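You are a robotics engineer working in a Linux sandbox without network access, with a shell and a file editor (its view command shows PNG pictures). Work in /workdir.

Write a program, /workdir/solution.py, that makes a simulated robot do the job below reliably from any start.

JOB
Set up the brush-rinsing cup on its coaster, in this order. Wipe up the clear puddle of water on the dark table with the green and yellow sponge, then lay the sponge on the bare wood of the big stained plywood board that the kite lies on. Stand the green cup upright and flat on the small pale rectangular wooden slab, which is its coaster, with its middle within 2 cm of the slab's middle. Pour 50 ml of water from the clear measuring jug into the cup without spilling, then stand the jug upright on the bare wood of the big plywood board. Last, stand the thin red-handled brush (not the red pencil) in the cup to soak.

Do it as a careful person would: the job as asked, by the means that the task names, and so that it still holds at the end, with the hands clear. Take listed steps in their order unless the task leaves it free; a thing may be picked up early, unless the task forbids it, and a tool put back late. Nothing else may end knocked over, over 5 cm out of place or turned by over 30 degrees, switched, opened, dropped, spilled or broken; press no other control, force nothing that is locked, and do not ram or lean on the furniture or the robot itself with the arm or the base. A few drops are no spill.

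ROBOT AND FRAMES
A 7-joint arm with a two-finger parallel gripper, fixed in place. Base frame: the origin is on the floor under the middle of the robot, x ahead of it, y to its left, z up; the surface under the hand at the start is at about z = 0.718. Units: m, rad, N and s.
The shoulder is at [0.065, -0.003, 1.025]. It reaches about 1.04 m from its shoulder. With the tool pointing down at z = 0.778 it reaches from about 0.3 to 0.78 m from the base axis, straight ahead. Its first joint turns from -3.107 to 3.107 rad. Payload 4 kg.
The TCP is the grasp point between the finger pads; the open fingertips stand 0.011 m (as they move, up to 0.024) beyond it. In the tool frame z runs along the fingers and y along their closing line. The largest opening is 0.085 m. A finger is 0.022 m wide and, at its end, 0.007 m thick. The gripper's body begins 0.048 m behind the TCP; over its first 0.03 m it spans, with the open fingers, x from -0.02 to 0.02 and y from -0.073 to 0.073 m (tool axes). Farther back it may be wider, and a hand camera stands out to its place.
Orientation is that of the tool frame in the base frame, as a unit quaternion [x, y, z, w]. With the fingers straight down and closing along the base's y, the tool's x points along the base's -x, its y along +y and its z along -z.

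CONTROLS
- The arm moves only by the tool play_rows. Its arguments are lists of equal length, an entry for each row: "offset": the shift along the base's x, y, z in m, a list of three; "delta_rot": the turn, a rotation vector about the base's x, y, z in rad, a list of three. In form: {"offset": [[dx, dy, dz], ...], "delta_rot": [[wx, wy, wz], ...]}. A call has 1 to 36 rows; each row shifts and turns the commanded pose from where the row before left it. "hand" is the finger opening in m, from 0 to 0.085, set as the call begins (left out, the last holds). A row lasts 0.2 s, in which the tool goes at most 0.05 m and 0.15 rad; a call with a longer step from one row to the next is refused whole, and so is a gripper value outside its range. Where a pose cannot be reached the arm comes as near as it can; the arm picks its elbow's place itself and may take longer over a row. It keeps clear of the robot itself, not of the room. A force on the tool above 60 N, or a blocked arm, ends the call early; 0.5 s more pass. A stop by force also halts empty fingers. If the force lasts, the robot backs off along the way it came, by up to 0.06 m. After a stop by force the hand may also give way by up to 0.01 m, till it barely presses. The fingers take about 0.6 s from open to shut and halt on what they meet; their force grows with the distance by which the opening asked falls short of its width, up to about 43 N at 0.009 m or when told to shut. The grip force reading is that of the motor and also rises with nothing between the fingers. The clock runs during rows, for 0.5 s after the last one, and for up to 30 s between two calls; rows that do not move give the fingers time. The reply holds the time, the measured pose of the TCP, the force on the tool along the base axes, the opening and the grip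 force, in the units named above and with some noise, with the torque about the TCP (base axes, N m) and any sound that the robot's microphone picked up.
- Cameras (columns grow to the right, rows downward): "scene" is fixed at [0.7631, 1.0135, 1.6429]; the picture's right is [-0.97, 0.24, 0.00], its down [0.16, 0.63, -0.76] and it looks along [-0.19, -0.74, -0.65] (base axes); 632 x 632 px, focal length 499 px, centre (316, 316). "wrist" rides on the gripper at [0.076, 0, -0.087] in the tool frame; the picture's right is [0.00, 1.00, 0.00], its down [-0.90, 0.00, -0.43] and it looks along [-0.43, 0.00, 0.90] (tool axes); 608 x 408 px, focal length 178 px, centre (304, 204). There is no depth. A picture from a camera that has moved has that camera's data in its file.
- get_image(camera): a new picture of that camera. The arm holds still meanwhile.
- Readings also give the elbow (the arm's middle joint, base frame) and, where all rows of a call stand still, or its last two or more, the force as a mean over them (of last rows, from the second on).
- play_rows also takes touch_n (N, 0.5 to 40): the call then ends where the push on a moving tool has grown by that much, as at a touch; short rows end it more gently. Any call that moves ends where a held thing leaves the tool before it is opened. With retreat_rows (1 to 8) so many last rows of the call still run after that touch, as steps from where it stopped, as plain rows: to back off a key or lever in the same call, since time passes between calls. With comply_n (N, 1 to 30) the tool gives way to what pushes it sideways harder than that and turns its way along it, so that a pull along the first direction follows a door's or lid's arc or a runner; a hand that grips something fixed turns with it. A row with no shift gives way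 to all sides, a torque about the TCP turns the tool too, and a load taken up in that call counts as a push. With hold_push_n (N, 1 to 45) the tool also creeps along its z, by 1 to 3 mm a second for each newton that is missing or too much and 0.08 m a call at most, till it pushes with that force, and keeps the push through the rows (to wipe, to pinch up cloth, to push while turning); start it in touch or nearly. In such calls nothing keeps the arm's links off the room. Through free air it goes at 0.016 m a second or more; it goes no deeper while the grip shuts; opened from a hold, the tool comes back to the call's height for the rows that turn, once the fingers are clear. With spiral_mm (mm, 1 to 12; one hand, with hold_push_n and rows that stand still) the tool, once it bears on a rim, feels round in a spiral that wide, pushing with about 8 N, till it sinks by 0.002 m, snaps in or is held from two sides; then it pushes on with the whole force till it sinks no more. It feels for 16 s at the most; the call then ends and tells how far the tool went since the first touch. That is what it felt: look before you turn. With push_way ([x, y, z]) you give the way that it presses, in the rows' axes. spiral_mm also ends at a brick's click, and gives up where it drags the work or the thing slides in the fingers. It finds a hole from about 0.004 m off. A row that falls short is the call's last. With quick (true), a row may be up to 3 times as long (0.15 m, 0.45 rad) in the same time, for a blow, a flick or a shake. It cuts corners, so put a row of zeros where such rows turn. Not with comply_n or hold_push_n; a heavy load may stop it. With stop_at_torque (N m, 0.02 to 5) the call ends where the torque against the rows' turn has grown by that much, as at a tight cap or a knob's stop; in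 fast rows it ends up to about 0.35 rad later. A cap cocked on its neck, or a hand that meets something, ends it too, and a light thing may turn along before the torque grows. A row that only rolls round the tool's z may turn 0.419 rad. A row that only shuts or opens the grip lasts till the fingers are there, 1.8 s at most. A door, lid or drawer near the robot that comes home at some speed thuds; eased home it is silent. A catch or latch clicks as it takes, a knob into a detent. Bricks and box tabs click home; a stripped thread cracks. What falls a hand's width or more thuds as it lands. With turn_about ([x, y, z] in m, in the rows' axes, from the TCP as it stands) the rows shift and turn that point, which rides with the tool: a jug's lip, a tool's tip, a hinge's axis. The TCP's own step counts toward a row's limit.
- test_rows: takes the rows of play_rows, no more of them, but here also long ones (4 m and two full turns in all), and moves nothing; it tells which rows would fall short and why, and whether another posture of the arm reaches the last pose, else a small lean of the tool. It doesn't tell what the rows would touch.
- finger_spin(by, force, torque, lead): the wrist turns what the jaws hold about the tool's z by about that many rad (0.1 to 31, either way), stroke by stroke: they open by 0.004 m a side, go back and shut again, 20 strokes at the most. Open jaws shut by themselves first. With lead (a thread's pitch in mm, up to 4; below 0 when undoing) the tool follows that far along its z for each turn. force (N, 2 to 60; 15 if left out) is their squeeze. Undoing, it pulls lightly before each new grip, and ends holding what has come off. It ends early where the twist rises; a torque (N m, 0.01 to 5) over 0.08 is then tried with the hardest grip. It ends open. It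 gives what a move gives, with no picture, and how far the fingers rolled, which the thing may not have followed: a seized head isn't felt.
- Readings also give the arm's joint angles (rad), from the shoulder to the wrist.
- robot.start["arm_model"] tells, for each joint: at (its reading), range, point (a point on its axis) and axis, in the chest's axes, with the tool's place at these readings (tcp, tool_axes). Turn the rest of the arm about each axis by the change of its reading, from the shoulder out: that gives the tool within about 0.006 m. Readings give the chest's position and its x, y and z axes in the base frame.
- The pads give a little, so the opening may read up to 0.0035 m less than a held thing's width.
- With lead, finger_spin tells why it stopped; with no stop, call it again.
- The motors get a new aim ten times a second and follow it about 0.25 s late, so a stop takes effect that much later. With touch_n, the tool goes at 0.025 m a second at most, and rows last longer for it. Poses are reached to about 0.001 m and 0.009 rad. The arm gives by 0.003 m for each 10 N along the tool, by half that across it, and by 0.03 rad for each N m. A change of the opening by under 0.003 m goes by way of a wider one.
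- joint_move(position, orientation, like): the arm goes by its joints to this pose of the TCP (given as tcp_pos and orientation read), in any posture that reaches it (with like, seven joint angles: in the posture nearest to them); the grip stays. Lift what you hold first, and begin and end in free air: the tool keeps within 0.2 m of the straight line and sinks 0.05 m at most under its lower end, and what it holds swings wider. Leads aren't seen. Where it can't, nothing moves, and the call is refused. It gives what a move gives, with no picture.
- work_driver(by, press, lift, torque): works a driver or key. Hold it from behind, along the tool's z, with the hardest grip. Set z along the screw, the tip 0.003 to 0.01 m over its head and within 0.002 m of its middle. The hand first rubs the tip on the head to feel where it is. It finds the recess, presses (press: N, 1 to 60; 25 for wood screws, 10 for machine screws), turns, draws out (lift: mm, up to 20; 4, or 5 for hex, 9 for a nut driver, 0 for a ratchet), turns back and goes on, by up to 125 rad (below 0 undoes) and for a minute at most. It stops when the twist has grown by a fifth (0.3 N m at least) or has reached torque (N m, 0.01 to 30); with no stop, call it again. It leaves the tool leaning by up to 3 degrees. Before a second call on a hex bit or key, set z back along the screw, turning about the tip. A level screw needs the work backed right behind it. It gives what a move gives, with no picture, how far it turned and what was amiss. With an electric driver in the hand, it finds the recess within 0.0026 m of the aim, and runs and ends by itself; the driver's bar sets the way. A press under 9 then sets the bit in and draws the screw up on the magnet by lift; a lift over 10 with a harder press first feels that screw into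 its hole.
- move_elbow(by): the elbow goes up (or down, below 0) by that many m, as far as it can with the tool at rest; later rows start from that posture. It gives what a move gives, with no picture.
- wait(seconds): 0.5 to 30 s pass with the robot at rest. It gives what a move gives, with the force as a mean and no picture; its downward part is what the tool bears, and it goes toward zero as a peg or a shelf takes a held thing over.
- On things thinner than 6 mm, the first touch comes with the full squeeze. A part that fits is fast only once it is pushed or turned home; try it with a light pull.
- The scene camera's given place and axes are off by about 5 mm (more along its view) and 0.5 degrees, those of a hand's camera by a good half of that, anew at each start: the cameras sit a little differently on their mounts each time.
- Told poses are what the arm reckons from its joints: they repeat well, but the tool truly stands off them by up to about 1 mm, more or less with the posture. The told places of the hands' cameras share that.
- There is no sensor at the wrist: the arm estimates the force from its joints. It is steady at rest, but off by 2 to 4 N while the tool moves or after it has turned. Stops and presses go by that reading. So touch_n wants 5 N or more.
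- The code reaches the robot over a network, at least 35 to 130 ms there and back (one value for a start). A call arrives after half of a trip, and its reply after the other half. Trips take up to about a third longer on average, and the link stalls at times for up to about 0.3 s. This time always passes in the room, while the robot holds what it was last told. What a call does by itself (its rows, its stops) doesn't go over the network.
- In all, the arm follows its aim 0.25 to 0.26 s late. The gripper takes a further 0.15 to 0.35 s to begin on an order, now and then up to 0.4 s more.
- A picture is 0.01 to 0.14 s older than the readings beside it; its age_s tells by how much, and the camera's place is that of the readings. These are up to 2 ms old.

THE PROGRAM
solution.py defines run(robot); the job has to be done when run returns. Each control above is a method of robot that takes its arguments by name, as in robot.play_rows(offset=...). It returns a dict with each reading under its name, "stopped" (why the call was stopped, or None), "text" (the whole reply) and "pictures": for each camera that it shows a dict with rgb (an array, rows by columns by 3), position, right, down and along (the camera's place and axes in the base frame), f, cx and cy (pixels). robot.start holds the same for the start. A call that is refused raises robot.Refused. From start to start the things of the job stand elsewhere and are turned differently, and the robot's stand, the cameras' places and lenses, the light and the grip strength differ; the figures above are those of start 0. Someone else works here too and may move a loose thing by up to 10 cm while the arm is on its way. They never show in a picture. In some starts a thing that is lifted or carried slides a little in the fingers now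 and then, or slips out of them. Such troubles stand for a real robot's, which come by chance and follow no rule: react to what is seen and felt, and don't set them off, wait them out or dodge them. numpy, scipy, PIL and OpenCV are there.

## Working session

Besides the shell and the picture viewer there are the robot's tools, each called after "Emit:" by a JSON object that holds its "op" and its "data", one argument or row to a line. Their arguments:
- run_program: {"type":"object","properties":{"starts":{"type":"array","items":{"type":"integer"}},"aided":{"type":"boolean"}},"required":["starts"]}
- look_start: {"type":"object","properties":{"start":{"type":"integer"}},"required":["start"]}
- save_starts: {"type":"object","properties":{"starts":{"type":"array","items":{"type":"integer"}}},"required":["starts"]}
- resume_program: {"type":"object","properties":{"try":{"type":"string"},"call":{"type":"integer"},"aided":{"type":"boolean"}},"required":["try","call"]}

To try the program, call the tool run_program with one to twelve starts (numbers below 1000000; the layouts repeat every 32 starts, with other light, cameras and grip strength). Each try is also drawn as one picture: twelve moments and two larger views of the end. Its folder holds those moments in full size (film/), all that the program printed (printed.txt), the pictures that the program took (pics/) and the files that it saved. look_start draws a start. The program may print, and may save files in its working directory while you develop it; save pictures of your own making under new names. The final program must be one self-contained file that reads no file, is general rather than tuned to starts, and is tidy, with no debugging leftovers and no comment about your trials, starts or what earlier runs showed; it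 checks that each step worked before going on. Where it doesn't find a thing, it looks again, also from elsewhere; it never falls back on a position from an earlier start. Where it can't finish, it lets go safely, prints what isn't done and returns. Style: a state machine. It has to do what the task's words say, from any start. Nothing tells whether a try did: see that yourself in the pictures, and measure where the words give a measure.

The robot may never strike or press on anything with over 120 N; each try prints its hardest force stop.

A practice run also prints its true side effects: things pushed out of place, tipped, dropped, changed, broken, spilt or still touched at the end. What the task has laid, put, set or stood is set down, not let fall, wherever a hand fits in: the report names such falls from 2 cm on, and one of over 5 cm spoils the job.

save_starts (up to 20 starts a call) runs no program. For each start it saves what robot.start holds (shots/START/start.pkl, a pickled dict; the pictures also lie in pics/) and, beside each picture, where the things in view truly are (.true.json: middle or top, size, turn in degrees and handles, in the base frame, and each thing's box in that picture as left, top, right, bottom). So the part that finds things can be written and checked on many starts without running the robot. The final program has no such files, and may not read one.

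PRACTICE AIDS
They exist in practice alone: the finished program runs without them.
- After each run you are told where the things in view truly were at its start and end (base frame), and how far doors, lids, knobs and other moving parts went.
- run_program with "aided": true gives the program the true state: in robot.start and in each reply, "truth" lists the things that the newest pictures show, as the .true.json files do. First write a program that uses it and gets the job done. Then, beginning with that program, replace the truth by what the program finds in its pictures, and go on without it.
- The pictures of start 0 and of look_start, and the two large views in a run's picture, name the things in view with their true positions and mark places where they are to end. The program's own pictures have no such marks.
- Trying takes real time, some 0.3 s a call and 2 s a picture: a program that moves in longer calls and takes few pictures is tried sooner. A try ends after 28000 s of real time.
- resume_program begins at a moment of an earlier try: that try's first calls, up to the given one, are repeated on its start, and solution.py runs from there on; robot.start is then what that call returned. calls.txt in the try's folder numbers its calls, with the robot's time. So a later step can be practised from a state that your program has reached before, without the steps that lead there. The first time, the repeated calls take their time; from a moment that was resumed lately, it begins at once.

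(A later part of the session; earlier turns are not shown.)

Emit:
{"op": "run_program", "data": {
  "starts": [121,122,112,109,115,97,98,99,103,104,107,117]
}}

```text
start 121: the program ran to its end; ended at 365 s after 178 calls; force stops 0; side effects: none; picture: runs/033_start121/film.png
truly, at the start (base frame, m): sponge middle [0.307, -0.07, 0.734]; plywood work board top [0.91, 0.07, 0.72], turned -90.0 degrees; rinse cup middle [0.314, 0.481, 0.761], turned 160.0 degrees; dye sample board middle [0.35, 0.3, 0.722], turned -90.0 degrees; measuring jug middle [0.396, 0.618, 0.79], turned 177.0 degrees; glue brush middle [0.412, 0.143, 0.721], turned -43.0 degrees; paper offcut middle [0.552, 0.03, 0.719], its own corners [[0.532, 0.043, 0.723], [0.535, 0.006, 0.719], [0.567, -0.005, 0.718], [0.568, 0.054, 0.718]], 100% lying open; paper offcut middle [0.522, -0.003, 0.719], its own corners [[0.5, 0.027, 0.718], [0.469, 0.004, 0.718], [0.558, -0.036, 0.718], [0.555, -0.003, 0.718]], 100% lying open; paper scrap middle [0.713, 0.183, 0.721], its own corners [[0.7, 0.187, 0.72], [0.715, 0.17, 0.72], [0.724, 0.176, 0.72], [0.712, 0.197, 0.72]], 100% lying open; paper offcut middle [0.49, -0.037, 0.72], its own corners [[0.468, 0.002, 0.718], [0.478, -0.05, 0.722], [0.507, -0.08, 0.718], [0.499, 0.024, 0.718]], 100% lying open; paper offcut middle [0.547, -0.064, 0.72], its own corners [[0.542, -0.039, 0.718], [0.533, -0.08, 0.718], [0.558, -0.073, 0.72], [0.559, -0.053, 0.718]], 100% lying open; paper offcut middle [0.523, -0.085, 0.72], its own corners [[0.502, -0.077, 0.719], [0.507, -0.087, 0.719], [0.545, -0.1, 0.718], [0.531, -0.078, 0.718]], 100% lying open
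truly, at the end (base frame, m): sponge middle [0.698, 0.107, 0.736]; plywood work board top [0.91, 0.07, 0.72], turned -90.0 degrees; rinse cup middle [0.349, 0.3, 0.77], turned 160.0 degrees; dye sample board middle [0.35, 0.3, 0.722], turned -90.0 degrees; measuring jug middle [0.695, 0.277, 0.792], turned -122.0 degrees; glue brush middle [0.331, 0.318, 0.802], turned -42.0 degrees; paper offcut middle [0.552, 0.03, 0.719], its own corners [[0.532, 0.043, 0.723], [0.535, 0.006, 0.719], [0.567, -0.005, 0.718], [0.568, 0.054, 0.718]], 100% lying open; paper offcut middle [0.522, -0.003, 0.719], its own corners [[0.5, 0.027, 0.718], [0.469, 0.004, 0.718], [0.558, -0.036, 0.718], [0.555, -0.003, 0.718]], 100% lying open; paper scrap middle [0.713, 0.183, 0.721], its own corners [[0.7, 0.187, 0.72], [0.715, 0.17, 0.72], [0.724, 0.176, 0.72], [0.712, 0.197, 0.72]], 100% lying open; paper offcut middle [0.547, -0.064, 0.72], its own corners [[0.542, -0.039, 0.718], [0.533, -0.08, 0.718], [0.558, -0.073, 0.72], [0.559, -0.053, 0.718]], 100% lying open; paper offcut middle [0.49, -0.037, 0.72], its own corners [[0.468, 0.002, 0.718], [0.478, -0.05, 0.722], [0.507, -0.08, 0.718], [0.499, 0.024, 0.718]], 100% lying open; paper offcut middle [0.523, -0.085, 0.72], its own corners [[0.502, -0.077, 0.719], [0.507, -0.087, 0.719], [0.545, -0.1, 0.718], [0.531, -0.078, 0.718]], 100% lying open; glue jar middle [0.818, 0.246, 0.766], turned -58.0 degrees; paper offcut middle [0.485, -0.108, 0.72], its own corners [[0.449, -0.094, 0.718], [0.46, -0.12, 0.718], [0.494, -0.123, 0.721], [0.518, -0.095, 0.718]], 100% lying open; line spool middle [0.505, -0.178, 0.738], turned -70.0 degrees; small open bag middle [0.505, -0.178, 0.734]
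Poured 51 ml.
The job is done.

start 122: the program ran to its end; ended at 323 s after 167 calls; force stops 0; side effects: none; picture: runs/033_start122/film.png
truly, at the start (base frame, m): sponge middle [0.301, 0.024, 0.734]; plywood work board top [0.91, 0.07, 0.72], turned -90.0 degrees; rinse cup middle [0.306, 0.487, 0.761], turned 152.0 degrees; dye sample board middle [0.34, 0.298, 0.722], turned -158.0 degrees; measuring jug middle [0.471, 0.519, 0.79], turned -170.0 degrees; glue brush middle [0.525, 0.273, 0.721], turned 95.0 degrees; paper offcut middle [0.49, -0.037, 0.72], its own corners [[0.468, 0.002, 0.718], [0.478, -0.05, 0.722], [0.507, -0.08, 0.718], [0.499, 0.024, 0.718]], 100% lying open; paper offcut middle [0.485, -0.108, 0.72], its own corners [[0.449, -0.094, 0.718], [0.46, -0.12, 0.718], [0.494, -0.123, 0.721], [0.518, -0.095, 0.718]], 100% lying open; line spool middle [0.505, -0.178, 0.738], turned -70.0 degrees; small open bag middle [0.505, -0.178, 0.734]; paper offcut middle [0.523, -0.085, 0.72], its own corners [[0.502, -0.077, 0.719], [0.507, -0.087, 0.719], [0.545, -0.1, 0.718], [0.531, -0.078, 0.718]], 100% lying open; paper offcut middle [0.522, -0.003, 0.719], its own corners [[0.5, 0.027, 0.718], [0.469, 0.004, 0.718], [0.558, -0.036, 0.718], [0.555, -0.003, 0.718]], 100% lying open
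truly, at the end (base frame, m): sponge middle [0.694, 0.108, 0.736]; plywood work board top [0.91, 0.07, 0.72], turned -90.0 degrees; rinse cup middle [0.34, 0.299, 0.77], turned 153.0 degrees; dye sample board middle [0.34, 0.298, 0.722], turned -158.0 degrees; measuring jug middle [0.669, 0.294, 0.792], turned 169.0 degrees; glue brush middle [0.344, 0.275, 0.802], turned 99.0 degrees; paper offcut middle [0.552, 0.03, 0.719], its own corners [[0.532, 0.043, 0.723], [0.535, 0.006, 0.719], [0.567, -0.005, 0.718], [0.568, 0.054, 0.718]], 100% lying open; paper offcut middle [0.522, -0.003, 0.719], its own corners [[0.5, 0.027, 0.718], [0.469, 0.004, 0.718], [0.558, -0.036, 0.718], [0.555, -0.003, 0.718]], 100% lying open; paper scrap middle [0.713, 0.183, 0.721], its own corners [[0.7, 0.187, 0.72], [0.715, 0.17, 0.72], [0.724, 0.176, 0.72], [0.712, 0.197, 0.72]], 100% lying open; paper offcut middle [0.547, -0.064, 0.72], its own corners [[0.542, -0.039, 0.718], [0.533, -0.08, 0.718], [0.558, -0.073, 0.72], [0.559, -0.053, 0.718]], 100% lying open; paper offcut middle [0.49, -0.037, 0.72], its own corners [[0.468, 0.002, 0.718], [0.478, -0.05, 0.722], [0.507, -0.08, 0.718], [0.499, 0.024, 0.718]], 100% lying open; paper offcut middle [0.523, -0.085, 0.72], its own corners [[0.502, -0.077, 0.719], [0.507, -0.087, 0.719], [0.545, -0.1, 0.718], [0.531, -0.078, 0.718]], 100% lying open; glue jar middle [0.818, 0.246, 0.766], turned -58.0 degrees; paper offcut middle [0.485, -0.108, 0.72], its own corners [[0.449, -0.094, 0.718], [0.46, -0.12, 0.718], [0.494, -0.123, 0.721], [0.518, -0.095, 0.718]], 100% lying open; line spool middle [0.505, -0.178, 0.738], turned -70.0 degrees; small open bag middle [0.505, -0.178, 0.734]
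Poured 48 ml.
The job is done.

start 112: the program ran to its end; ended at 400 s after 199 calls; force stops 0; side effects: none; picture: runs/033_start112/film.png
truly, at the start (base frame, m): sponge middle [0.38, 0.089, 0.734]; plywood work board top [0.91, 0.07, 0.72], turned -90.0 degrees; rinse cup middle [0.304, 0.501, 0.761], turned 14.0 degrees; dye sample board middle [0.35, 0.3, 0.722], turned -90.0 degrees; measuring jug middle [0.515, 0.576, 0.79], turned -5.0 degrees; glue brush middle [0.533, 0.287, 0.722], turned 168.0 degrees
truly, at the end (base frame, m): sponge middle [0.697, 0.108, 0.736]; plywood work board top [0.91, 0.07, 0.72], turned -90.0 degrees; rinse cup middle [0.349, 0.301, 0.77], turned 14.0 degrees; dye sample board middle [0.35, 0.3, 0.722], turned -90.0 degrees; measuring jug middle [0.683, 0.268, 0.792], turned -147.0 degrees; glue brush middle [0.373, 0.296, 0.802], turned 170.0 degrees; paper offcut middle [0.552, 0.03, 0.719], its own corners [[0.532, 0.043, 0.723], [0.535, 0.006, 0.719], [0.567, -0.005, 0.718], [0.568, 0.055, 0.718]], 100% lying open; paper offcut middle [0.522, -0.003, 0.719], its own corners [[0.5, 0.027, 0.718], [0.469, 0.005, 0.718], [0.558, -0.036, 0.718], [0.555, -0.003, 0.718]], 100% lying open; paper scrap middle [0.713, 0.183, 0.721], its own corners [[0.7, 0.188, 0.72], [0.715, 0.17, 0.72], [0.724, 0.176, 0.72], [0.712, 0.197, 0.72]], 100% lying open; paper offcut middle [0.547, -0.064, 0.72], its own corners [[0.542, -0.039, 0.718], [0.533, -0.08, 0.718], [0.558, -0.073, 0.72], [0.559, -0.053, 0.718]], 100% lying open; paper offcut middle [0.49, -0.037, 0.72], its own corners [[0.468, 0.002, 0.718], [0.478, -0.05, 0.722], [0.507, -0.08, 0.718], [0.499, 0.024, 0.718]], 100% lying open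; paper offcut middle [0.523, -0.085, 0.72], its own corners [[0.502, -0.077, 0.719], [0.507, -0.087, 0.719], [0.545, -0.099, 0.718], [0.531, -0.078, 0.718]], 100% lying open; glue jar middle [0.818, 0.246, 0.766], turned -58.0 degrees; paper offcut middle [0.485, -0.108, 0.72], its own corners [[0.449, -0.094, 0.718], [0.46, -0.12, 0.718], [0.494, -0.123, 0.721], [0.518, -0.095, 0.718]], 100% lying open; line spool middle [0.505, -0.178, 0.738], turned -70.0 degrees; small open bag middle [0.505, -0.178, 0.734]
Poured 48 ml.
The jug is no longer where it was.
The job is done.

start 109: the program ran to its end; ended at 393 s after 211 calls; force stops 0; side effects: none; picture: runs/033_start109/film.png
truly, at the start (base frame, m): sponge middle [0.388, -0.023, 0.734]; plywood work board top [0.91, 0.02, 0.72], turned -90.0 degrees; rinse cup middle [0.32, 0.45, 0.761], turned -90.0 degrees; dye sample board middle [0.334, 0.261, 0.722], turned -96.0 degrees; measuring jug middle [0.54, 0.532, 0.79], turned 116.0 degrees; glue brush middle [0.523, 0.226, 0.722], turned -20.0 degrees
truly, at the end (base frame, m): sponge middle [0.698, 0.057, 0.736]; plywood work board top [0.91, 0.02, 0.72], turned -90.0 degrees; rinse cup middle [0.335, 0.263, 0.77], turned -92.0 degrees; dye sample board middle [0.334, 0.261, 0.722], turned -96.0 degrees; measuring jug middle [0.684, 0.241, 0.792], turned 163.0 degrees; glue brush middle [0.312, 0.272, 0.803], turned -20.0 degrees; paper offcut middle [0.552, -0.02, 0.719], its own corners [[0.532, -0.007, 0.723], [0.535, -0.044, 0.719], [0.567, -0.055, 0.718], [0.568, 0.004, 0.718]], 100% lying open; paper scrap middle [0.713, 0.133, 0.721], its own corners [[0.7, 0.137, 0.72], [0.715, 0.12, 0.72], [0.724, 0.126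, 0.72], [0.712, 0.147, 0.72]], 100% lying open; paper offcut middle [0.522, -0.053, 0.719], its own corners [[0.5, -0.023, 0.718], [0.469, -0.046, 0.718], [0.558, -0.086, 0.718], [0.555, -0.053, 0.718]], 100% lying open; paper offcut middle [0.547, -0.114, 0.72], its own corners [[0.542, -0.089, 0.718], [0.533, -0.13, 0.718], [0.558, -0.123, 0.72], [0.559, -0.103, 0.718]], 100% lying open; paper offcut middle [0.49, -0.087, 0.72], its own corners [[0.468, -0.048, 0.718], [0.478, -0.1, 0.722], [0.507, -0.13, 0.718], [0.499, -0.026, 0.718]], 100% lying open; paper offcut middle [0.523, -0.135, 0.72], its own corners [[0.502, -0.127, 0.719], [0.507, -0.137, 0.719], [0.545, -0.15, 0.718], [0.531, -0.128, 0.718]], 100% lying open; glue jar middle [0.818, 0.196, 0.766], turned -58.0 degrees; paper offcut middle [0.485, -0.158, 0.72], its own corners [[0.449, -0.144, 0.718], [0.46, -0.17, 0.718], [0.494, -0.173, 0.721], [0.518, -0.145, 0.718]], 100% lying open; line spool middle [0.505, -0.228, 0.738], turned -70.0 degrees; small open bag middle [0.505, -0.228, 0.734]
Poured 49 ml.
Could not take the brush: the brush is not safe in the fingers
The brush has left the fingers.
The job is done.

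start 115: the program ran to its end; ended at 340 s after 172 calls; force stops 0; side effects: none; picture: runs/033_start115/film.png
truly, at the start (base frame, m): sponge middle [0.316, -0.188, 0.734]; plywood work board top [0.91, -0.03, 0.72], turned -90.0 degrees; rinse cup middle [0.336, 0.405, 0.761], turned 8.0 degrees; dye sample board middle [0.335, 0.213, 0.722], turned -157.0 degrees; measuring jug middle [0.524, 0.424, 0.79], turned 6.0 degrees; glue brush middle [0.522, 0.097, 0.721], turned 50.0 degrees; paper offcut middle [0.49, -0.137, 0.72], its own corners [[0.468, -0.098, 0.718], [0.478, -0.15, 0.722], [0.507, -0.18, 0.718], [0.499, -0.076, 0.718]], 100% lying open; paper offcut middle [0.522, -0.103, 0.719], its own corners [[0.5, -0.073, 0.718], [0.469, -0.096, 0.718], [0.558, -0.136, 0.718], [0.555, -0.103, 0.718]], 100% lying open; paper offcut middle [0.523, -0.185, 0.72], its own corners [[0.502, -0.177, 0.719], [0.507, -0.187, 0.719], [0.545, -0.2, 0.718], [0.531, -0.178, 0.718]], 100% lying open; paper offcut middle [0.547, -0.164, 0.72], its own corners [[0.542, -0.139, 0.718], [0.533, -0.18, 0.718], [0.558, -0.173, 0.72], [0.559, -0.153, 0.718]], 100% lying open; paper offcut middle [0.485, -0.208, 0.72], its own corners [[0.449, -0.194, 0.718], [0.46, -0.22, 0.718], [0.494, -0.223, 0.721], [0.518, -0.195, 0.718]], 100% lying open; line spool middle [0.505, -0.278, 0.738], turned -70.0 degrees; paper offcut middle [0.552, -0.07, 0.719], its own corners [[0.532, -0.057, 0.723], [0.535, -0.094, 0.719], [0.567, -0.105, 0.718], [0.568, -0.046, 0.718]], 100% lying open; small open bag middle [0.505, -0.278, 0.734]; paper strip middle [0.683, -0.35, 0.72], its own corners [[0.598, -0.332, 0.72], [0.601, -0.357, 0.72], [0.77, -0.361,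 0.72], [0.763, -0.34, 0.72]], 100% lying open; paper scrap middle [0.713, 0.083, 0.721], its own corners [[0.7, 0.087, 0.72], [0.715, 0.07, 0.72], [0.724, 0.076, 0.72], [0.712, 0.097, 0.72]], 100% lying open
truly, at the end (base frame, m): sponge middle [0.698, 0.01, 0.736]; plywood work board top [0.91, -0.03, 0.72], turned -90.0 degrees; rinse cup middle [0.335, 0.213, 0.77], turned 7.0 degrees; dye sample board middle [0.335, 0.213, 0.722], turned -157.0 degrees; measuring jug middle [0.68, 0.202, 0.792], turned 163.0 degrees; glue brush middle [0.341, 0.19, 0.803], turned 100.0 degrees; paper offcut middle [0.552, -0.07, 0.719], its own corners [[0.532, -0.057, 0.723], [0.535, -0.094, 0.719], [0.567, -0.105, 0.718], [0.568, -0.046, 0.718]], 100% lying open; paper scrap middle [0.713, 0.083, 0.721], its own corners [[0.7, 0.087, 0.72], [0.715, 0.07, 0.72], [0.724, 0.076, 0.72], [0.712, 0.097, 0.72]], 100% lying open; paper offcut middle [0.522, -0.103, 0.719], its own corners [[0.5, -0.073, 0.718], [0.469, -0.096, 0.718], [0.558, -0.136, 0.718], [0.555, -0.103, 0.718]], 100% lying open; paper offcut middle [0.547, -0.164, 0.72], its own corners [[0.542, -0.139, 0.718], [0.533, -0.18, 0.718], [0.558, -0.173, 0.72], [0.559, -0.153, 0.718]], 100% lying open; paper offcut middle [0.49, -0.137, 0.72], its own corners [[0.468, -0.098, 0.718], [0.478, -0.15, 0.722], [0.507, -0.18, 0.718], [0.499, -0.076, 0.718]], 100% lying open; glue jar middle [0.818, 0.146, 0.766], turned -58.0 degrees; paper offcut middle [0.523, -0.185, 0.72], its own corners [[0.502, -0.177, 0.719], [0.507, -0.187, 0.719], [0.545, -0.2, 0.718], [0.531, -0.178, 0.718]], 100% lying open; paper offcut middle [0.485, -0.208, 0.72], its own corners [[0.449, -0.194, 0.718], [0.46, -0.22, 0.718], [0.494,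 -0.223, 0.721], [0.518, -0.195, 0.718]], 100% lying open; line spool middle [0.505, -0.278, 0.738], turned -70.0 degrees; small open bag middle [0.505, -0.278, 0.734]
Poured 54 ml.
The job is done.

start 97: the program ran to its end; ended at 335 s after 178 calls; force stops 0; side effects: none; picture: runs/033_start97/film.png
truly, at the start (base frame, m): sponge middle [0.413, -0.164, 0.734]; plywood work board top [0.91, -0.08, 0.72], turned -90.0 degrees; rinse cup middle [0.32, 0.35, 0.761], turned -90.0 degrees; dye sample board middle [0.35, 0.15, 0.722], turned -90.0 degrees; measuring jug middle [0.379, 0.492, 0.79], turned -95.0 degrees; glue brush middle [0.489, 0.051, 0.721], turned 16.0 degrees; paper offcut middle [0.49, -0.187, 0.72], its own corners [[0.468, -0.148, 0.718], [0.478, -0.2, 0.722], [0.507, -0.23, 0.718], [0.499, -0.126, 0.718]], 100% lying open; paper offcut middle [0.522, -0.153, 0.719], its own corners [[0.5, -0.123, 0.718], [0.469, -0.146, 0.718], [0.558, -0.186, 0.718], [0.555, -0.153, 0.718]], 100% lying open; paper offcut middle [0.485, -0.258, 0.72], its own corners [[0.449, -0.244, 0.718], [0.46, -0.27, 0.718], [0.494, -0.273, 0.721], [0.518, -0.245, 0.718]], 100% lying open; paper offcut middle [0.523, -0.235, 0.72], its own corners [[0.502, -0.227, 0.719], [0.507, -0.237, 0.719], [0.545, -0.25, 0.718], [0.531, -0.228, 0.718]], 100% lying open; paper offcut middle [0.547, -0.214, 0.72], its own corners [[0.542, -0.189, 0.718], [0.533, -0.23, 0.718], [0.558, -0.223, 0.72], [0.559, -0.203, 0.718]], 100% lying open; paper offcut middle [0.552, -0.12, 0.719], its own corners [[0.532, -0.107, 0.723], [0.535, -0.144, 0.719], [0.567, -0.155, 0.718], [0.568, -0.096, 0.718]], 100% lying open; line spool middle [0.505, -0.328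, 0.738], turned -70.0 degrees; small open bag middle [0.505, -0.328, 0.734]
truly, at the end (base frame, m): sponge middle [0.697, -0.042, 0.736]; plywood work board top [0.91, -0.08, 0.72], turned -90.0 degrees; rinse cup middle [0.352, 0.15, 0.77], turned -91.0 degrees; dye sample board middle [0.35, 0.15, 0.722], turned -90.0 degrees; measuring jug middle [0.69, 0.131, 0.792], turned -134.0 degrees; glue brush middle [0.331, 0.163, 0.802], turned -31.0 degrees; paper offcut middle [0.552, -0.12, 0.719], its own corners [[0.532, -0.107, 0.723], [0.535, -0.144, 0.719], [0.567, -0.155, 0.718], [0.568, -0.096, 0.718]], 100% lying open; paper scrap middle [0.713, 0.033, 0.721], its own corners [[0.7, 0.037, 0.72], [0.715, 0.02, 0.72], [0.724, 0.026, 0.72], [0.712, 0.047, 0.72]], 100% lying open; paper offcut middle [0.522, -0.153, 0.719], its own corners [[0.5, -0.123, 0.718], [0.469, -0.146, 0.718], [0.558, -0.186, 0.718], [0.555, -0.153, 0.718]], 100% lying open; paper offcut middle [0.49, -0.187, 0.72], its own corners [[0.468, -0.148, 0.718], [0.478, -0.2, 0.722], [0.507, -0.23, 0.718], [0.499, -0.126, 0.718]], 100% lying open; paper offcut middle [0.547, -0.214, 0.72], its own corners [[0.542, -0.189, 0.718], [0.533, -0.23, 0.718], [0.558, -0.223, 0.72], [0.559, -0.203, 0.718]], 100% lying open; glue jar middle [0.818, 0.096, 0.766], turned -58.0 degrees; paper offcut middle [0.523, -0.235, 0.72], its own corners [[0.502, -0.227, 0.719], [0.507, -0.237, 0.719], [0.545, -0.25, 0.718], [0.531, -0.228, 0.718]], 100% lying open; paper offcut middle [0.485, -0.258, 0.72], its own corners [[0.449, -0.244, 0.718], [0.46, -0.27, 0.718], [0.494, -0.273, 0.721], [0.518, -0.245, 0.718]], 100% lying open; line spool middle [0.505, -0.328, 0.738], turned -70.0 degrees; small open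 bag middle [0.505, -0.328, 0.734]
Poured 49 ml.
The job is done.

start 98: the program ran to its end; ended at 379 s after 197 calls; force stops 0; side effects: none; picture: runs/033_start98/film.png
truly, at the start (base frame, m): sponge middle [0.352, -0.165, 0.734]; plywood work board top [0.91, -0.03, 0.72], turned -90.0 degrees; rinse cup middle [0.32, 0.4, 0.761], turned -90.0 degrees; dye sample board middle [0.35, 0.2, 0.722], turned -90.0 degrees; measuring jug middle [0.555, 0.447, 0.79], turned 32.0 degrees; glue brush middle [0.452, 0.015, 0.721], turned -57.0 degrees; paper offcut middle [0.552, -0.07, 0.719], its own corners [[0.532, -0.057, 0.723], [0.535, -0.094, 0.719], [0.567, -0.105, 0.718], [0.568, -0.046, 0.718]], 100% lying open; paper offcut middle [0.522, -0.103, 0.719], its own corners [[0.5, -0.073, 0.718], [0.469, -0.096, 0.718], [0.558, -0.136, 0.718], [0.555, -0.103, 0.718]], 100% lying open; paper offcut middle [0.49, -0.137, 0.72], its own corners [[0.468, -0.098, 0.718], [0.478, -0.15, 0.722], [0.507, -0.18, 0.718], [0.499, -0.076, 0.718]], 100% lying open; paper offcut middle [0.547, -0.164, 0.72], its own corners [[0.542, -0.139, 0.718], [0.533, -0.18, 0.718], [0.558, -0.173, 0.72], [0.559, -0.153, 0.718]], 100% lying open; paper offcut middle [0.523, -0.185, 0.72], its own corners [[0.502, -0.177, 0.719], [0.507, -0.187, 0.719], [0.545, -0.2, 0.718], [0.531, -0.178, 0.718]], 100% lying open; paper offcut middle [0.485, -0.208, 0.72], its own corners [[0.449, -0.194, 0.718], [0.46, -0.22, 0.718], [0.494, -0.223, 0.721], [0.518, -0.195, 0.718]], 100% lying open
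truly, at the end (base frame, m): sponge middle [0.701, 0.005, 0.736]; plywood work board top [0.91, -0.03, 0.72], turned -90.0 degrees; rinse cup middle [0.35, 0.2, 0.77], turned -91.0 degrees; dye sample board middle [0.35, 0.2, 0.722], turned -90.0 degrees; measuring jug middle [0.687, 0.179, 0.792], turned -129.0 degrees; glue brush middle [0.338, 0.221, 0.802], turned -58.0 degrees; paper offcut middle [0.552, -0.07, 0.719], its own corners [[0.532, -0.057, 0.723], [0.535, -0.094, 0.719], [0.567, -0.105, 0.718], [0.568, -0.046, 0.718]], 100% lying open; paper scrap middle [0.713, 0.083, 0.721], its own corners [[0.7, 0.087, 0.72], [0.715, 0.07, 0.72], [0.724, 0.076, 0.72], [0.712, 0.097, 0.72]], 100% lying open; paper offcut middle [0.522, -0.103, 0.719], its own corners [[0.5, -0.073, 0.718], [0.469, -0.096, 0.718], [0.558, -0.136, 0.718], [0.555, -0.103, 0.718]], 100% lying open; paper offcut middle [0.547, -0.164, 0.72], its own corners [[0.542, -0.139, 0.718], [0.533, -0.18, 0.718], [0.558, -0.173, 0.72], [0.559, -0.153, 0.718]], 100% lying open; paper offcut middle [0.49, -0.137, 0.72], its own corners [[0.468, -0.098, 0.718], [0.478, -0.15, 0.722], [0.507, -0.18, 0.718], [0.499, -0.076, 0.718]], 100% lying open; glue jar middle [0.818, 0.146, 0.766], turned -58.0 degrees; paper offcut middle [0.523, -0.185, 0.72], its own corners [[0.502, -0.177, 0.719], [0.507, -0.187, 0.719], [0.545, -0.2, 0.718], [0.531, -0.178, 0.718]], 100% lying open; paper offcut middle [0.485, -0.208, 0.72], its own corners [[0.449, -0.194, 0.718], [0.46, -0.22, 0.718], [0.494, -0.223, 0.721], [0.518, -0.195, 0.718]], 100% lying open; line spool middle [0.505, -0.278, 0.738], turned -70.0 degrees; small open bag middle [0.505, -0.278, 0.734]
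Poured 50 ml.
The job is done.

start 99: the program ran to its end; ended at 331 s after 174 calls; force stops 0; side effects: none; picture: runs/033_start99/film.png
truly, at the start (base frame, m): sponge middle [0.35, -0.009, 0.734]; plywood work board top [0.91, -0.03, 0.72], turned -90.0 degrees; rinse cup middle [0.32, 0.4, 0.761], turned -90.0 degrees; dye sample board middle [0.368, 0.205, 0.722], turned -179.0 degrees; measuring jug middle [0.448, 0.407, 0.79], turned -90.0 degrees; glue brush middle [0.351, -0.116, 0.721], turned -178.0 degrees; paper offcut middle [0.49, -0.137, 0.72], its own corners [[0.468, -0.098, 0.718], [0.478, -0.15, 0.722], [0.507, -0.18, 0.718], [0.499, -0.076, 0.718]], 100% lying open; paper offcut middle [0.522, -0.103, 0.719], its own corners [[0.5, -0.073, 0.718], [0.469, -0.095, 0.718], [0.558, -0.136, 0.718], [0.555, -0.103, 0.718]], 100% lying open; paper offcut middle [0.552, -0.07, 0.719], its own corners [[0.532, -0.057, 0.723], [0.535, -0.094, 0.719], [0.567, -0.105, 0.718], [0.568, -0.045, 0.718]], 100% lying open; paper offcut middle [0.547, -0.164, 0.72], its own corners [[0.542, -0.139, 0.718], [0.533, -0.18, 0.718], [0.558, -0.173, 0.72], [0.559, -0.153, 0.718]], 100% lying open; paper offcut middle [0.523, -0.185, 0.72], its own corners [[0.502, -0.177, 0.719], [0.507, -0.187, 0.719], [0.545, -0.199, 0.718], [0.531, -0.178, 0.718]], 100% lying open; paper offcut middle [0.485, -0.208, 0.72], its own corners [[0.449, -0.194, 0.718], [0.46, -0.22, 0.718], [0.494, -0.223, 0.721], [0.518, -0.195, 0.718]], 100% lying open; line spool middle [0.505, -0.278, 0.738], turned -70.0 degrees; small open bag middle [0.505, -0.278, 0.734]
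truly, at the end (base frame, m): sponge middle [0.698, 0.008, 0.736]; plywood work board top [0.91, -0.03, 0.72], turned -90.0 degrees; rinse cup middle [0.368, 0.205, 0.77], turned -83.0 degrees; dye sample board middle [0.368, 0.205, 0.722], turned -179.0 degrees; measuring jug middle [0.672, 0.176, 0.792], turned -131.0 degrees; glue brush middle [0.389, 0.192, 0.802], turned 142.0 degrees; paper offcut middle [0.552, -0.07, 0.719], its own corners [[0.532, -0.057, 0.723], [0.535, -0.094, 0.719], [0.567, -0.105, 0.718], [0.568, -0.045, 0.718]], 100% lying open; paper scrap middle [0.713, 0.083, 0.721], its own corners [[0.7, 0.088, 0.72], [0.715, 0.07, 0.72], [0.724, 0.076, 0.72], [0.712, 0.097, 0.72]], 100% lying open; paper offcut middle [0.522, -0.103, 0.719], its own corners [[0.5, -0.073, 0.718], [0.469, -0.095, 0.718], [0.558, -0.136, 0.718], [0.555, -0.103, 0.718]], 100% lying open; paper offcut middle [0.547, -0.164, 0.72], its own corners [[0.542, -0.139, 0.718], [0.533, -0.18, 0.718], [0.558, -0.173, 0.72], [0.559, -0.153, 0.718]], 100% lying open; paper offcut middle [0.49, -0.137, 0.72], its own corners [[0.468, -0.098, 0.718], [0.478, -0.15, 0.722], [0.507, -0.18, 0.718], [0.499, -0.076, 0.718]], 100% lying open; paper offcut middle [0.523, -0.185, 0.72], its own corners [[0.502, -0.177, 0.719], [0.507, -0.187, 0.719], [0.545, -0.199, 0.718], [0.531, -0.178, 0.718]], 100% lying open; glue jar middle [0.818, 0.146, 0.766], turned -58.0 degrees; paper offcut middle [0.485, -0.208, 0.72], its own corners [[0.449, -0.194, 0.718], [0.46, -0.22, 0.718], [0.494, -0.223, 0.721], [0.518, -0.195, 0.718]], 100% lying open; line spool middle [0.505, -0.278, 0.738], turned -70.0 degrees; small open bag middle [0.505, -0.278, 0.734]
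Poured 50 ml.
The job is done.

start 103: the program ran to its end; ended at 377 s after 204 calls; force stops 0; side effects: none; picture: runs/033_start103/film.png
truly, at the start (base frame, m): sponge middle [0.322, -0.103, 0.734]; plywood work board top [0.91, 0.07, 0.72], turned -90.0 degrees; rinse cup middle [0.32, 0.5, 0.761], turned -90.0 degrees; dye sample board middle [0.345, 0.288, 0.722], turned -135.0 degrees; measuring jug middle [0.483, 0.599, 0.79], turned 9.0 degrees; glue brush middle [0.353, 0.025, 0.721], turned -1.0 degrees; paper offcut middle [0.552, 0.03, 0.719], its own corners [[0.532, 0.043, 0.723], [0.535, 0.006, 0.719], [0.567, -0.005, 0.718], [0.568, 0.055, 0.718]], 100% lying open; paper offcut middle [0.522, -0.003, 0.719], its own corners [[0.5, 0.027, 0.718], [0.469, 0.005, 0.718], [0.558, -0.036, 0.718], [0.555, -0.003, 0.718]], 100% lying open; paper offcut middle [0.49, -0.037, 0.72], its own corners [[0.468, 0.002, 0.718], [0.478, -0.05, 0.722], [0.507, -0.08, 0.718], [0.499, 0.024, 0.718]], 100% lying open; paper offcut middle [0.547, -0.064, 0.72], its own corners [[0.542, -0.039, 0.718], [0.533, -0.08, 0.718], [0.558, -0.073, 0.72], [0.559, -0.053, 0.718]], 100% lying open
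truly, at the end (base frame, m): sponge middle [0.698, 0.105, 0.736]; plywood work board top [0.91, 0.07, 0.72], turned -90.0 degrees; rinse cup middle [0.346, 0.288, 0.77], turned -91.0 degrees; dye sample board middle [0.345, 0.288, 0.722], turned -135.0 degrees; measuring jug middle [0.683, 0.282, 0.792], turned -119.0 degrees; glue brush middle [0.346, 0.264, 0.802], turned 89.0 degrees; paper offcut middle [0.552, 0.03, 0.719], its own corners [[0.532, 0.043, 0.723], [0.535, 0.006, 0.719], [0.567, -0.005, 0.718], [0.568, 0.055, 0.718]], 100% lying open; paper offcut middle [0.522, -0.003, 0.719], its own corners [[0.5, 0.027, 0.718], [0.469, 0.005, 0.718], [0.558, -0.036, 0.718], [0.555, -0.003, 0.718]], 100% lying open; paper scrap middle [0.713, 0.183, 0.721], its own corners [[0.7, 0.188, 0.72], [0.715, 0.17, 0.72], [0.724, 0.176, 0.72], [0.712, 0.197, 0.72]], 100% lying open; paper offcut middle [0.547, -0.064, 0.72], its own corners [[0.542, -0.039, 0.718], [0.533, -0.08, 0.718], [0.558, -0.073, 0.72], [0.559, -0.053, 0.718]], 100% lying open; paper offcut middle [0.49, -0.037, 0.72], its own corners [[0.468, 0.002, 0.718], [0.478, -0.05, 0.722], [0.507, -0.08, 0.718], [0.499, 0.024, 0.718]], 100% lying open; paper offcut middle [0.523, -0.085, 0.72], its own corners [[0.502, -0.077, 0.719], [0.507, -0.087, 0.719], [0.545, -0.099, 0.718], [0.531, -0.078, 0.718]], 100% lying open; glue jar middle [0.818, 0.246, 0.766], turned -58.0 degrees; paper offcut middle [0.485, -0.108, 0.72], its own corners [[0.449, -0.094, 0.718], [0.46, -0.12, 0.718], [0.494, -0.123, 0.721], [0.518, -0.095, 0.718]], 100% lying open; line spool middle [0.505, -0.178, 0.738], turned -70.0 degrees; small open bag middle [0.505, -0.178, 0.734]
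Poured 48 ml.
The job is done.

start 104: the program ran to its end; ended at 374 s after 198 calls; force stops 0; side effects: none; picture: runs/033_start104/film.png
truly, at the start (base frame, m): sponge middle [0.26, -0.094, 0.734]; plywood work board top [0.91, 0.02, 0.72], turned -90.0 degrees; rinse cup middle [0.32, 0.45, 0.761], turned -90.0 degrees; dye sample board middle [0.36, 0.248, 0.722], turned 0.0 degrees; measuring jug middle [0.553, 0.504, 0.79], turned -17.0 degrees; glue brush middle [0.385, -0.013, 0.721], turned 128.0 degrees
truly, at the end (base frame, m): sponge middle [0.698, 0.059, 0.736]; plywood work board top [0.91, 0.02, 0.72], turned -90.0 degrees; rinse cup middle [0.359, 0.249, 0.77], turned -90.0 degrees; dye sample board middle [0.36, 0.248, 0.722], turned 0.0 degrees; measuring jug middle [0.688, 0.231, 0.792], turned -124.0 degrees; glue brush middle [0.373, 0.231, 0.802], turned 128.0 degrees; paper offcut middle [0.552, -0.02, 0.719], its own corners [[0.532, -0.007, 0.723], [0.535, -0.044, 0.719], [0.567, -0.055, 0.718], [0.568, 0.004, 0.718]], 100% lying open; paper scrap middle [0.713, 0.133, 0.721], its own corners [[0.7, 0.137, 0.72], [0.715, 0.12, 0.72], [0.724, 0.126, 0.72], [0.712, 0.147, 0.72]], 100% lying open; paper offcut middle [0.522, -0.053, 0.719], its own corners [[0.5, -0.023, 0.718], [0.469, -0.046, 0.718], [0.558, -0.086, 0.718], [0.555, -0.053, 0.718]], 100% lying open; paper offcut middle [0.547, -0.114, 0.72], its own corners [[0.542, -0.089, 0.718], [0.533, -0.13, 0.718], [0.558, -0.123, 0.72], [0.559, -0.103, 0.718]], 100% lying open; paper offcut middle [0.49, -0.087, 0.72], its own corners [[0.468, -0.048, 0.718], [0.478, -0.1, 0.722], [0.507, -0.13, 0.718], [0.499, -0.026, 0.718]], 100% lying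 open; paper offcut middle [0.523, -0.135, 0.72], its own corners [[0.502, -0.127, 0.719], [0.507, -0.137, 0.719], [0.545, -0.15, 0.718], [0.531, -0.128, 0.718]], 100% lying open; glue jar middle [0.818, 0.196, 0.766], turned -58.0 degrees; paper offcut middle [0.485, -0.158, 0.72], its own corners [[0.449, -0.144, 0.718], [0.46, -0.17, 0.718], [0.494, -0.173, 0.721], [0.518, -0.145, 0.718]], 100% lying open; line spool middle [0.505, -0.228, 0.738], turned -70.0 degrees; small open bag middle [0.505, -0.228, 0.734]
Poured 48 ml.
Could not take the brush: the brush is no longer before the fingers
The brush is no longer where it was.
The job is done.

start 107: the program ran to its end; ended at 317 s after 167 calls; force stops 0; side effects: none; picture: runs/033_start107/film.png
truly, at the start (base frame, m): sponge middle [0.377, -0.066, 0.734]; plywood work board top [0.91, -0.03, 0.72], turned -90.0 degrees; rinse cup middle [0.32, 0.4, 0.761], turned -90.0 degrees; dye sample board middle [0.339, 0.213, 0.722], turned 148.0 degrees; measuring jug middle [0.357, 0.522, 0.79], turned -1.0 degrees; glue brush middle [0.553, 0.279, 0.721], turned -102.0 degrees; paper offcut middle [0.49, -0.137, 0.72], its own corners [[0.468, -0.098, 0.718], [0.478, -0.15, 0.722], [0.507, -0.18, 0.718], [0.499, -0.076, 0.718]], 100% lying open; paper offcut middle [0.485, -0.208, 0.72], its own corners [[0.449, -0.194, 0.718], [0.46, -0.22, 0.718], [0.494, -0.223, 0.721], [0.518, -0.195, 0.718]], 100% lying open; paper offcut middle [0.522, -0.103, 0.719], its own corners [[0.5, -0.073, 0.718], [0.469, -0.096, 0.718], [0.558, -0.136, 0.718], [0.555, -0.103, 0.718]], 100% lying open; paper offcut middle [0.523, -0.185, 0.72], its own corners [[0.502, -0.177, 0.719], [0.507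, -0.187, 0.719], [0.545, -0.2, 0.718], [0.531, -0.178, 0.718]], 100% lying open; line spool middle [0.505, -0.278, 0.738], turned -70.0 degrees; paper offcut middle [0.547, -0.164, 0.72], its own corners [[0.542, -0.139, 0.718], [0.533, -0.18, 0.718], [0.558, -0.173, 0.72], [0.559, -0.153, 0.718]], 100% lying open; small open bag middle [0.505, -0.278, 0.734]; paper offcut middle [0.552, -0.07, 0.719], its own corners [[0.532, -0.057, 0.723], [0.535, -0.094, 0.719], [0.567, -0.105, 0.718], [0.568, -0.046, 0.718]], 100% lying open
truly, at the end (base frame, m): sponge middle [0.7, 0.006, 0.736]; plywood work board top [0.91, -0.03, 0.72], turned -90.0 degrees; rinse cup middle [0.34, 0.213, 0.77], turned -89.0 degrees; dye sample board middle [0.339, 0.213, 0.722], turned 148.0 degrees; measuring jug middle [0.687, 0.184, 0.792], turned -134.0 degrees; glue brush middle [0.331, 0.235, 0.802], turned -71.0 degrees; paper offcut middle [0.552, -0.07, 0.719], its own corners [[0.532, -0.057, 0.723], [0.535, -0.094, 0.719], [0.567, -0.105, 0.718], [0.568, -0.046, 0.718]], 100% lying open; paper scrap middle [0.713, 0.083, 0.721], its own corners [[0.7, 0.087, 0.72], [0.715, 0.07, 0.72], [0.724, 0.076, 0.72], [0.712, 0.097, 0.72]], 100% lying open; paper offcut middle [0.522, -0.103, 0.719], its own corners [[0.5, -0.073, 0.718], [0.469, -0.096, 0.718], [0.558, -0.136, 0.718], [0.555, -0.103, 0.718]], 100% lying open; paper offcut middle [0.547, -0.164, 0.72], its own corners [[0.542, -0.139, 0.718], [0.533, -0.18, 0.718], [0.558, -0.173, 0.72], [0.559, -0.153, 0.718]], 100% lying open; paper offcut middle [0.49, -0.137, 0.72], its own corners [[0.468, -0.098, 0.718], [0.478, -0.15, 0.722], [0.507, -0.18, 0.718], [0.499, -0.076, 0.718]], 100% lying open; glue jar middle [0.818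, 0.146, 0.766], turned -58.0 degrees; paper offcut middle [0.523, -0.185, 0.72], its own corners [[0.502, -0.177, 0.719], [0.507, -0.187, 0.719], [0.545, -0.2, 0.718], [0.531, -0.178, 0.718]], 100% lying open; paper offcut middle [0.485, -0.208, 0.72], its own corners [[0.449, -0.194, 0.718], [0.46, -0.22, 0.718], [0.494, -0.223, 0.721], [0.518, -0.195, 0.718]], 100% lying open; line spool middle [0.505, -0.278, 0.738], turned -70.0 degrees; small open bag middle [0.505, -0.278, 0.734]
Poured 50 ml.
The job is done.

start 117: the program ran to its end; ended at 392 s after 212 calls; force stops 0; side effects: none; picture: runs/033_start117/film.png
truly, at the start (base frame, m): sponge middle [0.407, 0.008, 0.734]; plywood work board top [0.91, 0.07, 0.72], turned -90.0 degrees; rinse cup middle [0.319, 0.482, 0.761], turned -93.0 degrees; dye sample board middle [0.35, 0.3, 0.722], turned -90.0 degrees; measuring jug middle [0.527, 0.517, 0.79], turned 129.0 degrees; glue brush middle [0.344, 0.137, 0.721], turned -22.0 degrees; paper offcut middle [0.49, -0.037, 0.72], its own corners [[0.468, 0.002, 0.718], [0.478, -0.05, 0.722], [0.507, -0.08, 0.718], [0.499, 0.024, 0.718]], 100% lying open; paper offcut middle [0.522, -0.003, 0.719], its own corners [[0.5, 0.027, 0.718], [0.469, 0.004, 0.718], [0.558, -0.036, 0.718], [0.555, -0.003, 0.718]], 100% lying open; paper offcut middle [0.523, -0.085, 0.72], its own corners [[0.502, -0.077, 0.719], [0.507, -0.087, 0.719], [0.545, -0.1, 0.718], [0.531, -0.078, 0.718]], 100% lying open; paper offcut middle [0.552, 0.03, 0.719], its own corners [[0.532, 0.043, 0.723], [0.535, 0.006, 0.719], [0.567, -0.005, 0.718], [0.568, 0.054, 0.718]], 100% lying open; paper offcut middle [0.485, -0.108, 0.72], its own corners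 [[0.449, -0.094, 0.718], [0.46, -0.12, 0.718], [0.494, -0.123, 0.721], [0.518, -0.095, 0.718]], 100% lying open; paper offcut middle [0.547, -0.064, 0.72], its own corners [[0.542, -0.039, 0.718], [0.533, -0.08, 0.718], [0.558, -0.073, 0.72], [0.559, -0.053, 0.718]], 100% lying open; line spool middle [0.505, -0.178, 0.738], turned -70.0 degrees; small open bag middle [0.505, -0.178, 0.734]
truly, at the end (base frame, m): sponge middle [0.7, 0.108, 0.736]; plywood work board top [0.91, 0.07, 0.72], turned -90.0 degrees; rinse cup middle [0.35, 0.301, 0.77], turned -93.0 degrees; dye sample board middle [0.35, 0.3, 0.722], turned -90.0 degrees; measuring jug middle [0.676, 0.276, 0.792], turned -125.0 degrees; glue brush middle [0.339, 0.323, 0.802], turned -62.0 degrees; paper offcut middle [0.552, 0.03, 0.719], its own corners [[0.532, 0.043, 0.723], [0.535, 0.006, 0.719], [0.567, -0.005, 0.718], [0.568, 0.054, 0.718]], 100% lying open; paper scrap middle [0.713, 0.183, 0.721], its own corners [[0.7, 0.187, 0.72], [0.715, 0.17, 0.72], [0.724, 0.176, 0.72], [0.712, 0.197, 0.72]], 100% lying open; paper offcut middle [0.522, -0.003, 0.719], its own corners [[0.5, 0.027, 0.718], [0.469, 0.004, 0.718], [0.558, -0.036, 0.718], [0.555, -0.003, 0.718]], 100% lying open; paper offcut middle [0.547, -0.064, 0.72], its own corners [[0.542, -0.039, 0.718], [0.533, -0.08, 0.718], [0.558, -0.073, 0.72], [0.559, -0.053, 0.718]], 100% lying open; paper offcut middle [0.49, -0.037, 0.72], its own corners [[0.468, 0.002, 0.718], [0.478, -0.05, 0.722], [0.507, -0.08, 0.718], [0.499, 0.024, 0.718]], 100% lying open; paper offcut middle [0.523, -0.085, 0.72], its own corners [[0.502, -0.077, 0.719], [0.507, -0.087, 0.719], [0.545, -0.1, 0.718], [0.531, -0.078, 0.718]], 100% lying open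; glue jar middle [0.818, 0.246, 0.766], turned -58.0 degrees; paper offcut middle [0.485, -0.108, 0.72], its own corners [[0.449, -0.094, 0.718], [0.46, -0.12, 0.718], [0.494, -0.123, 0.721], [0.518, -0.095, 0.718]], 100% lying open; line spool middle [0.505, -0.178, 0.738], turned -70.0 degrees; small open bag middle [0.505, -0.178, 0.734]
Poured 48 ml.
Could not take the brush: the brush is no longer before the fingers
The brush is no longer where it was.
The job is done.
```

```bash
cd /workdir/dev && cat w5.py && python w5.py 033 && ls -la a.png b.png; ls ../runs/033_start109 ../runs/033_start109/film
```

```text
from common import *
import final_solution as F,sys,re
from final_solution import *
ims=[];ends=[]
for d in sorted(glob.glob(f'/workdir/runs/{sys.argv[1]}_*')):
    r,s=map(int,re.findall(r'(\d+)_start(\d+)',d)[0]); P=pics((r,s),'wrist')[1:]
    g=colour_gains([View(p,gap=.085) for p in P[:5]]); V=[View(p,None,g,.085) for p in P]
    slab=Slab(); th=[slab,Cup(slab),Jug(),Sponge(slab)]
    for t in th[:2]: t.pose=next(p for p in (t.search([v]) for v in V[:5]) if p)
    m=fit_mount(V[:8],th[:2]); V=[View(p,m,g,.085) for p in P]
    for t in th: t.pose=t.search(V[:8]) or t.pose
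    U=[v.without(*[t.body() for t in th if t.pose]) for v in V[:8]]
    c=find_water(U,Grid(AREA_LOW,AREA_HIGH,0.002),0.0018)[0].mean(0)
    G=Grid.around(c,0.1,0.001); pts=G.points(TABLE_Z)
    key=lambda v:v.covers(pts[::10,::10])-0.3*apart(v.pose.p,c)
    b=max(V[:8],key=key); a=max([v for v in V[17:] if v.pose.p[2]>1.04],key=key)
    ims+= [lab(b.colours(pts)[0][:200,:200]*1.3,f'{s} before'),lab(a.colours(pts)[0][:200,:200]*1.3,f'after {V.index(a)}')]
    for v,p,w in ((V[-4],slab.pose.p+0.07*UP,75),(V[-2],None,130)):
        u=v.project(p) if p is not None else np.array([304.,130.])
        ends.append(lab(cv2.resize(cv2.getRectSubPix(v.rgb,(2*w,2*w),tuple(map(float,u))),(250,250),interpolation=cv2.INTER_CUBIC)*1.15,s))
save('a.png',tile(ims,6)); save('b.png',tile(ends,6))
-rw-r--r-- 1 agent agent 1203497 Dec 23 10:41 a.png
-rw-r--r-- 1 agent agent 2209876 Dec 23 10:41 b.png
../runs/033_start109:
calls.txt
film
film.png
pics
printed.txt
solution.py

../runs/033_start109/film:
00_0s.png
01_20s.png
02_50s.png
03_78s.png
04_99s.png
05_124s.png
06_158s.png
07_188s.png
08_223s.png
09_267s.png
10_335s.png
11_393s.png
```

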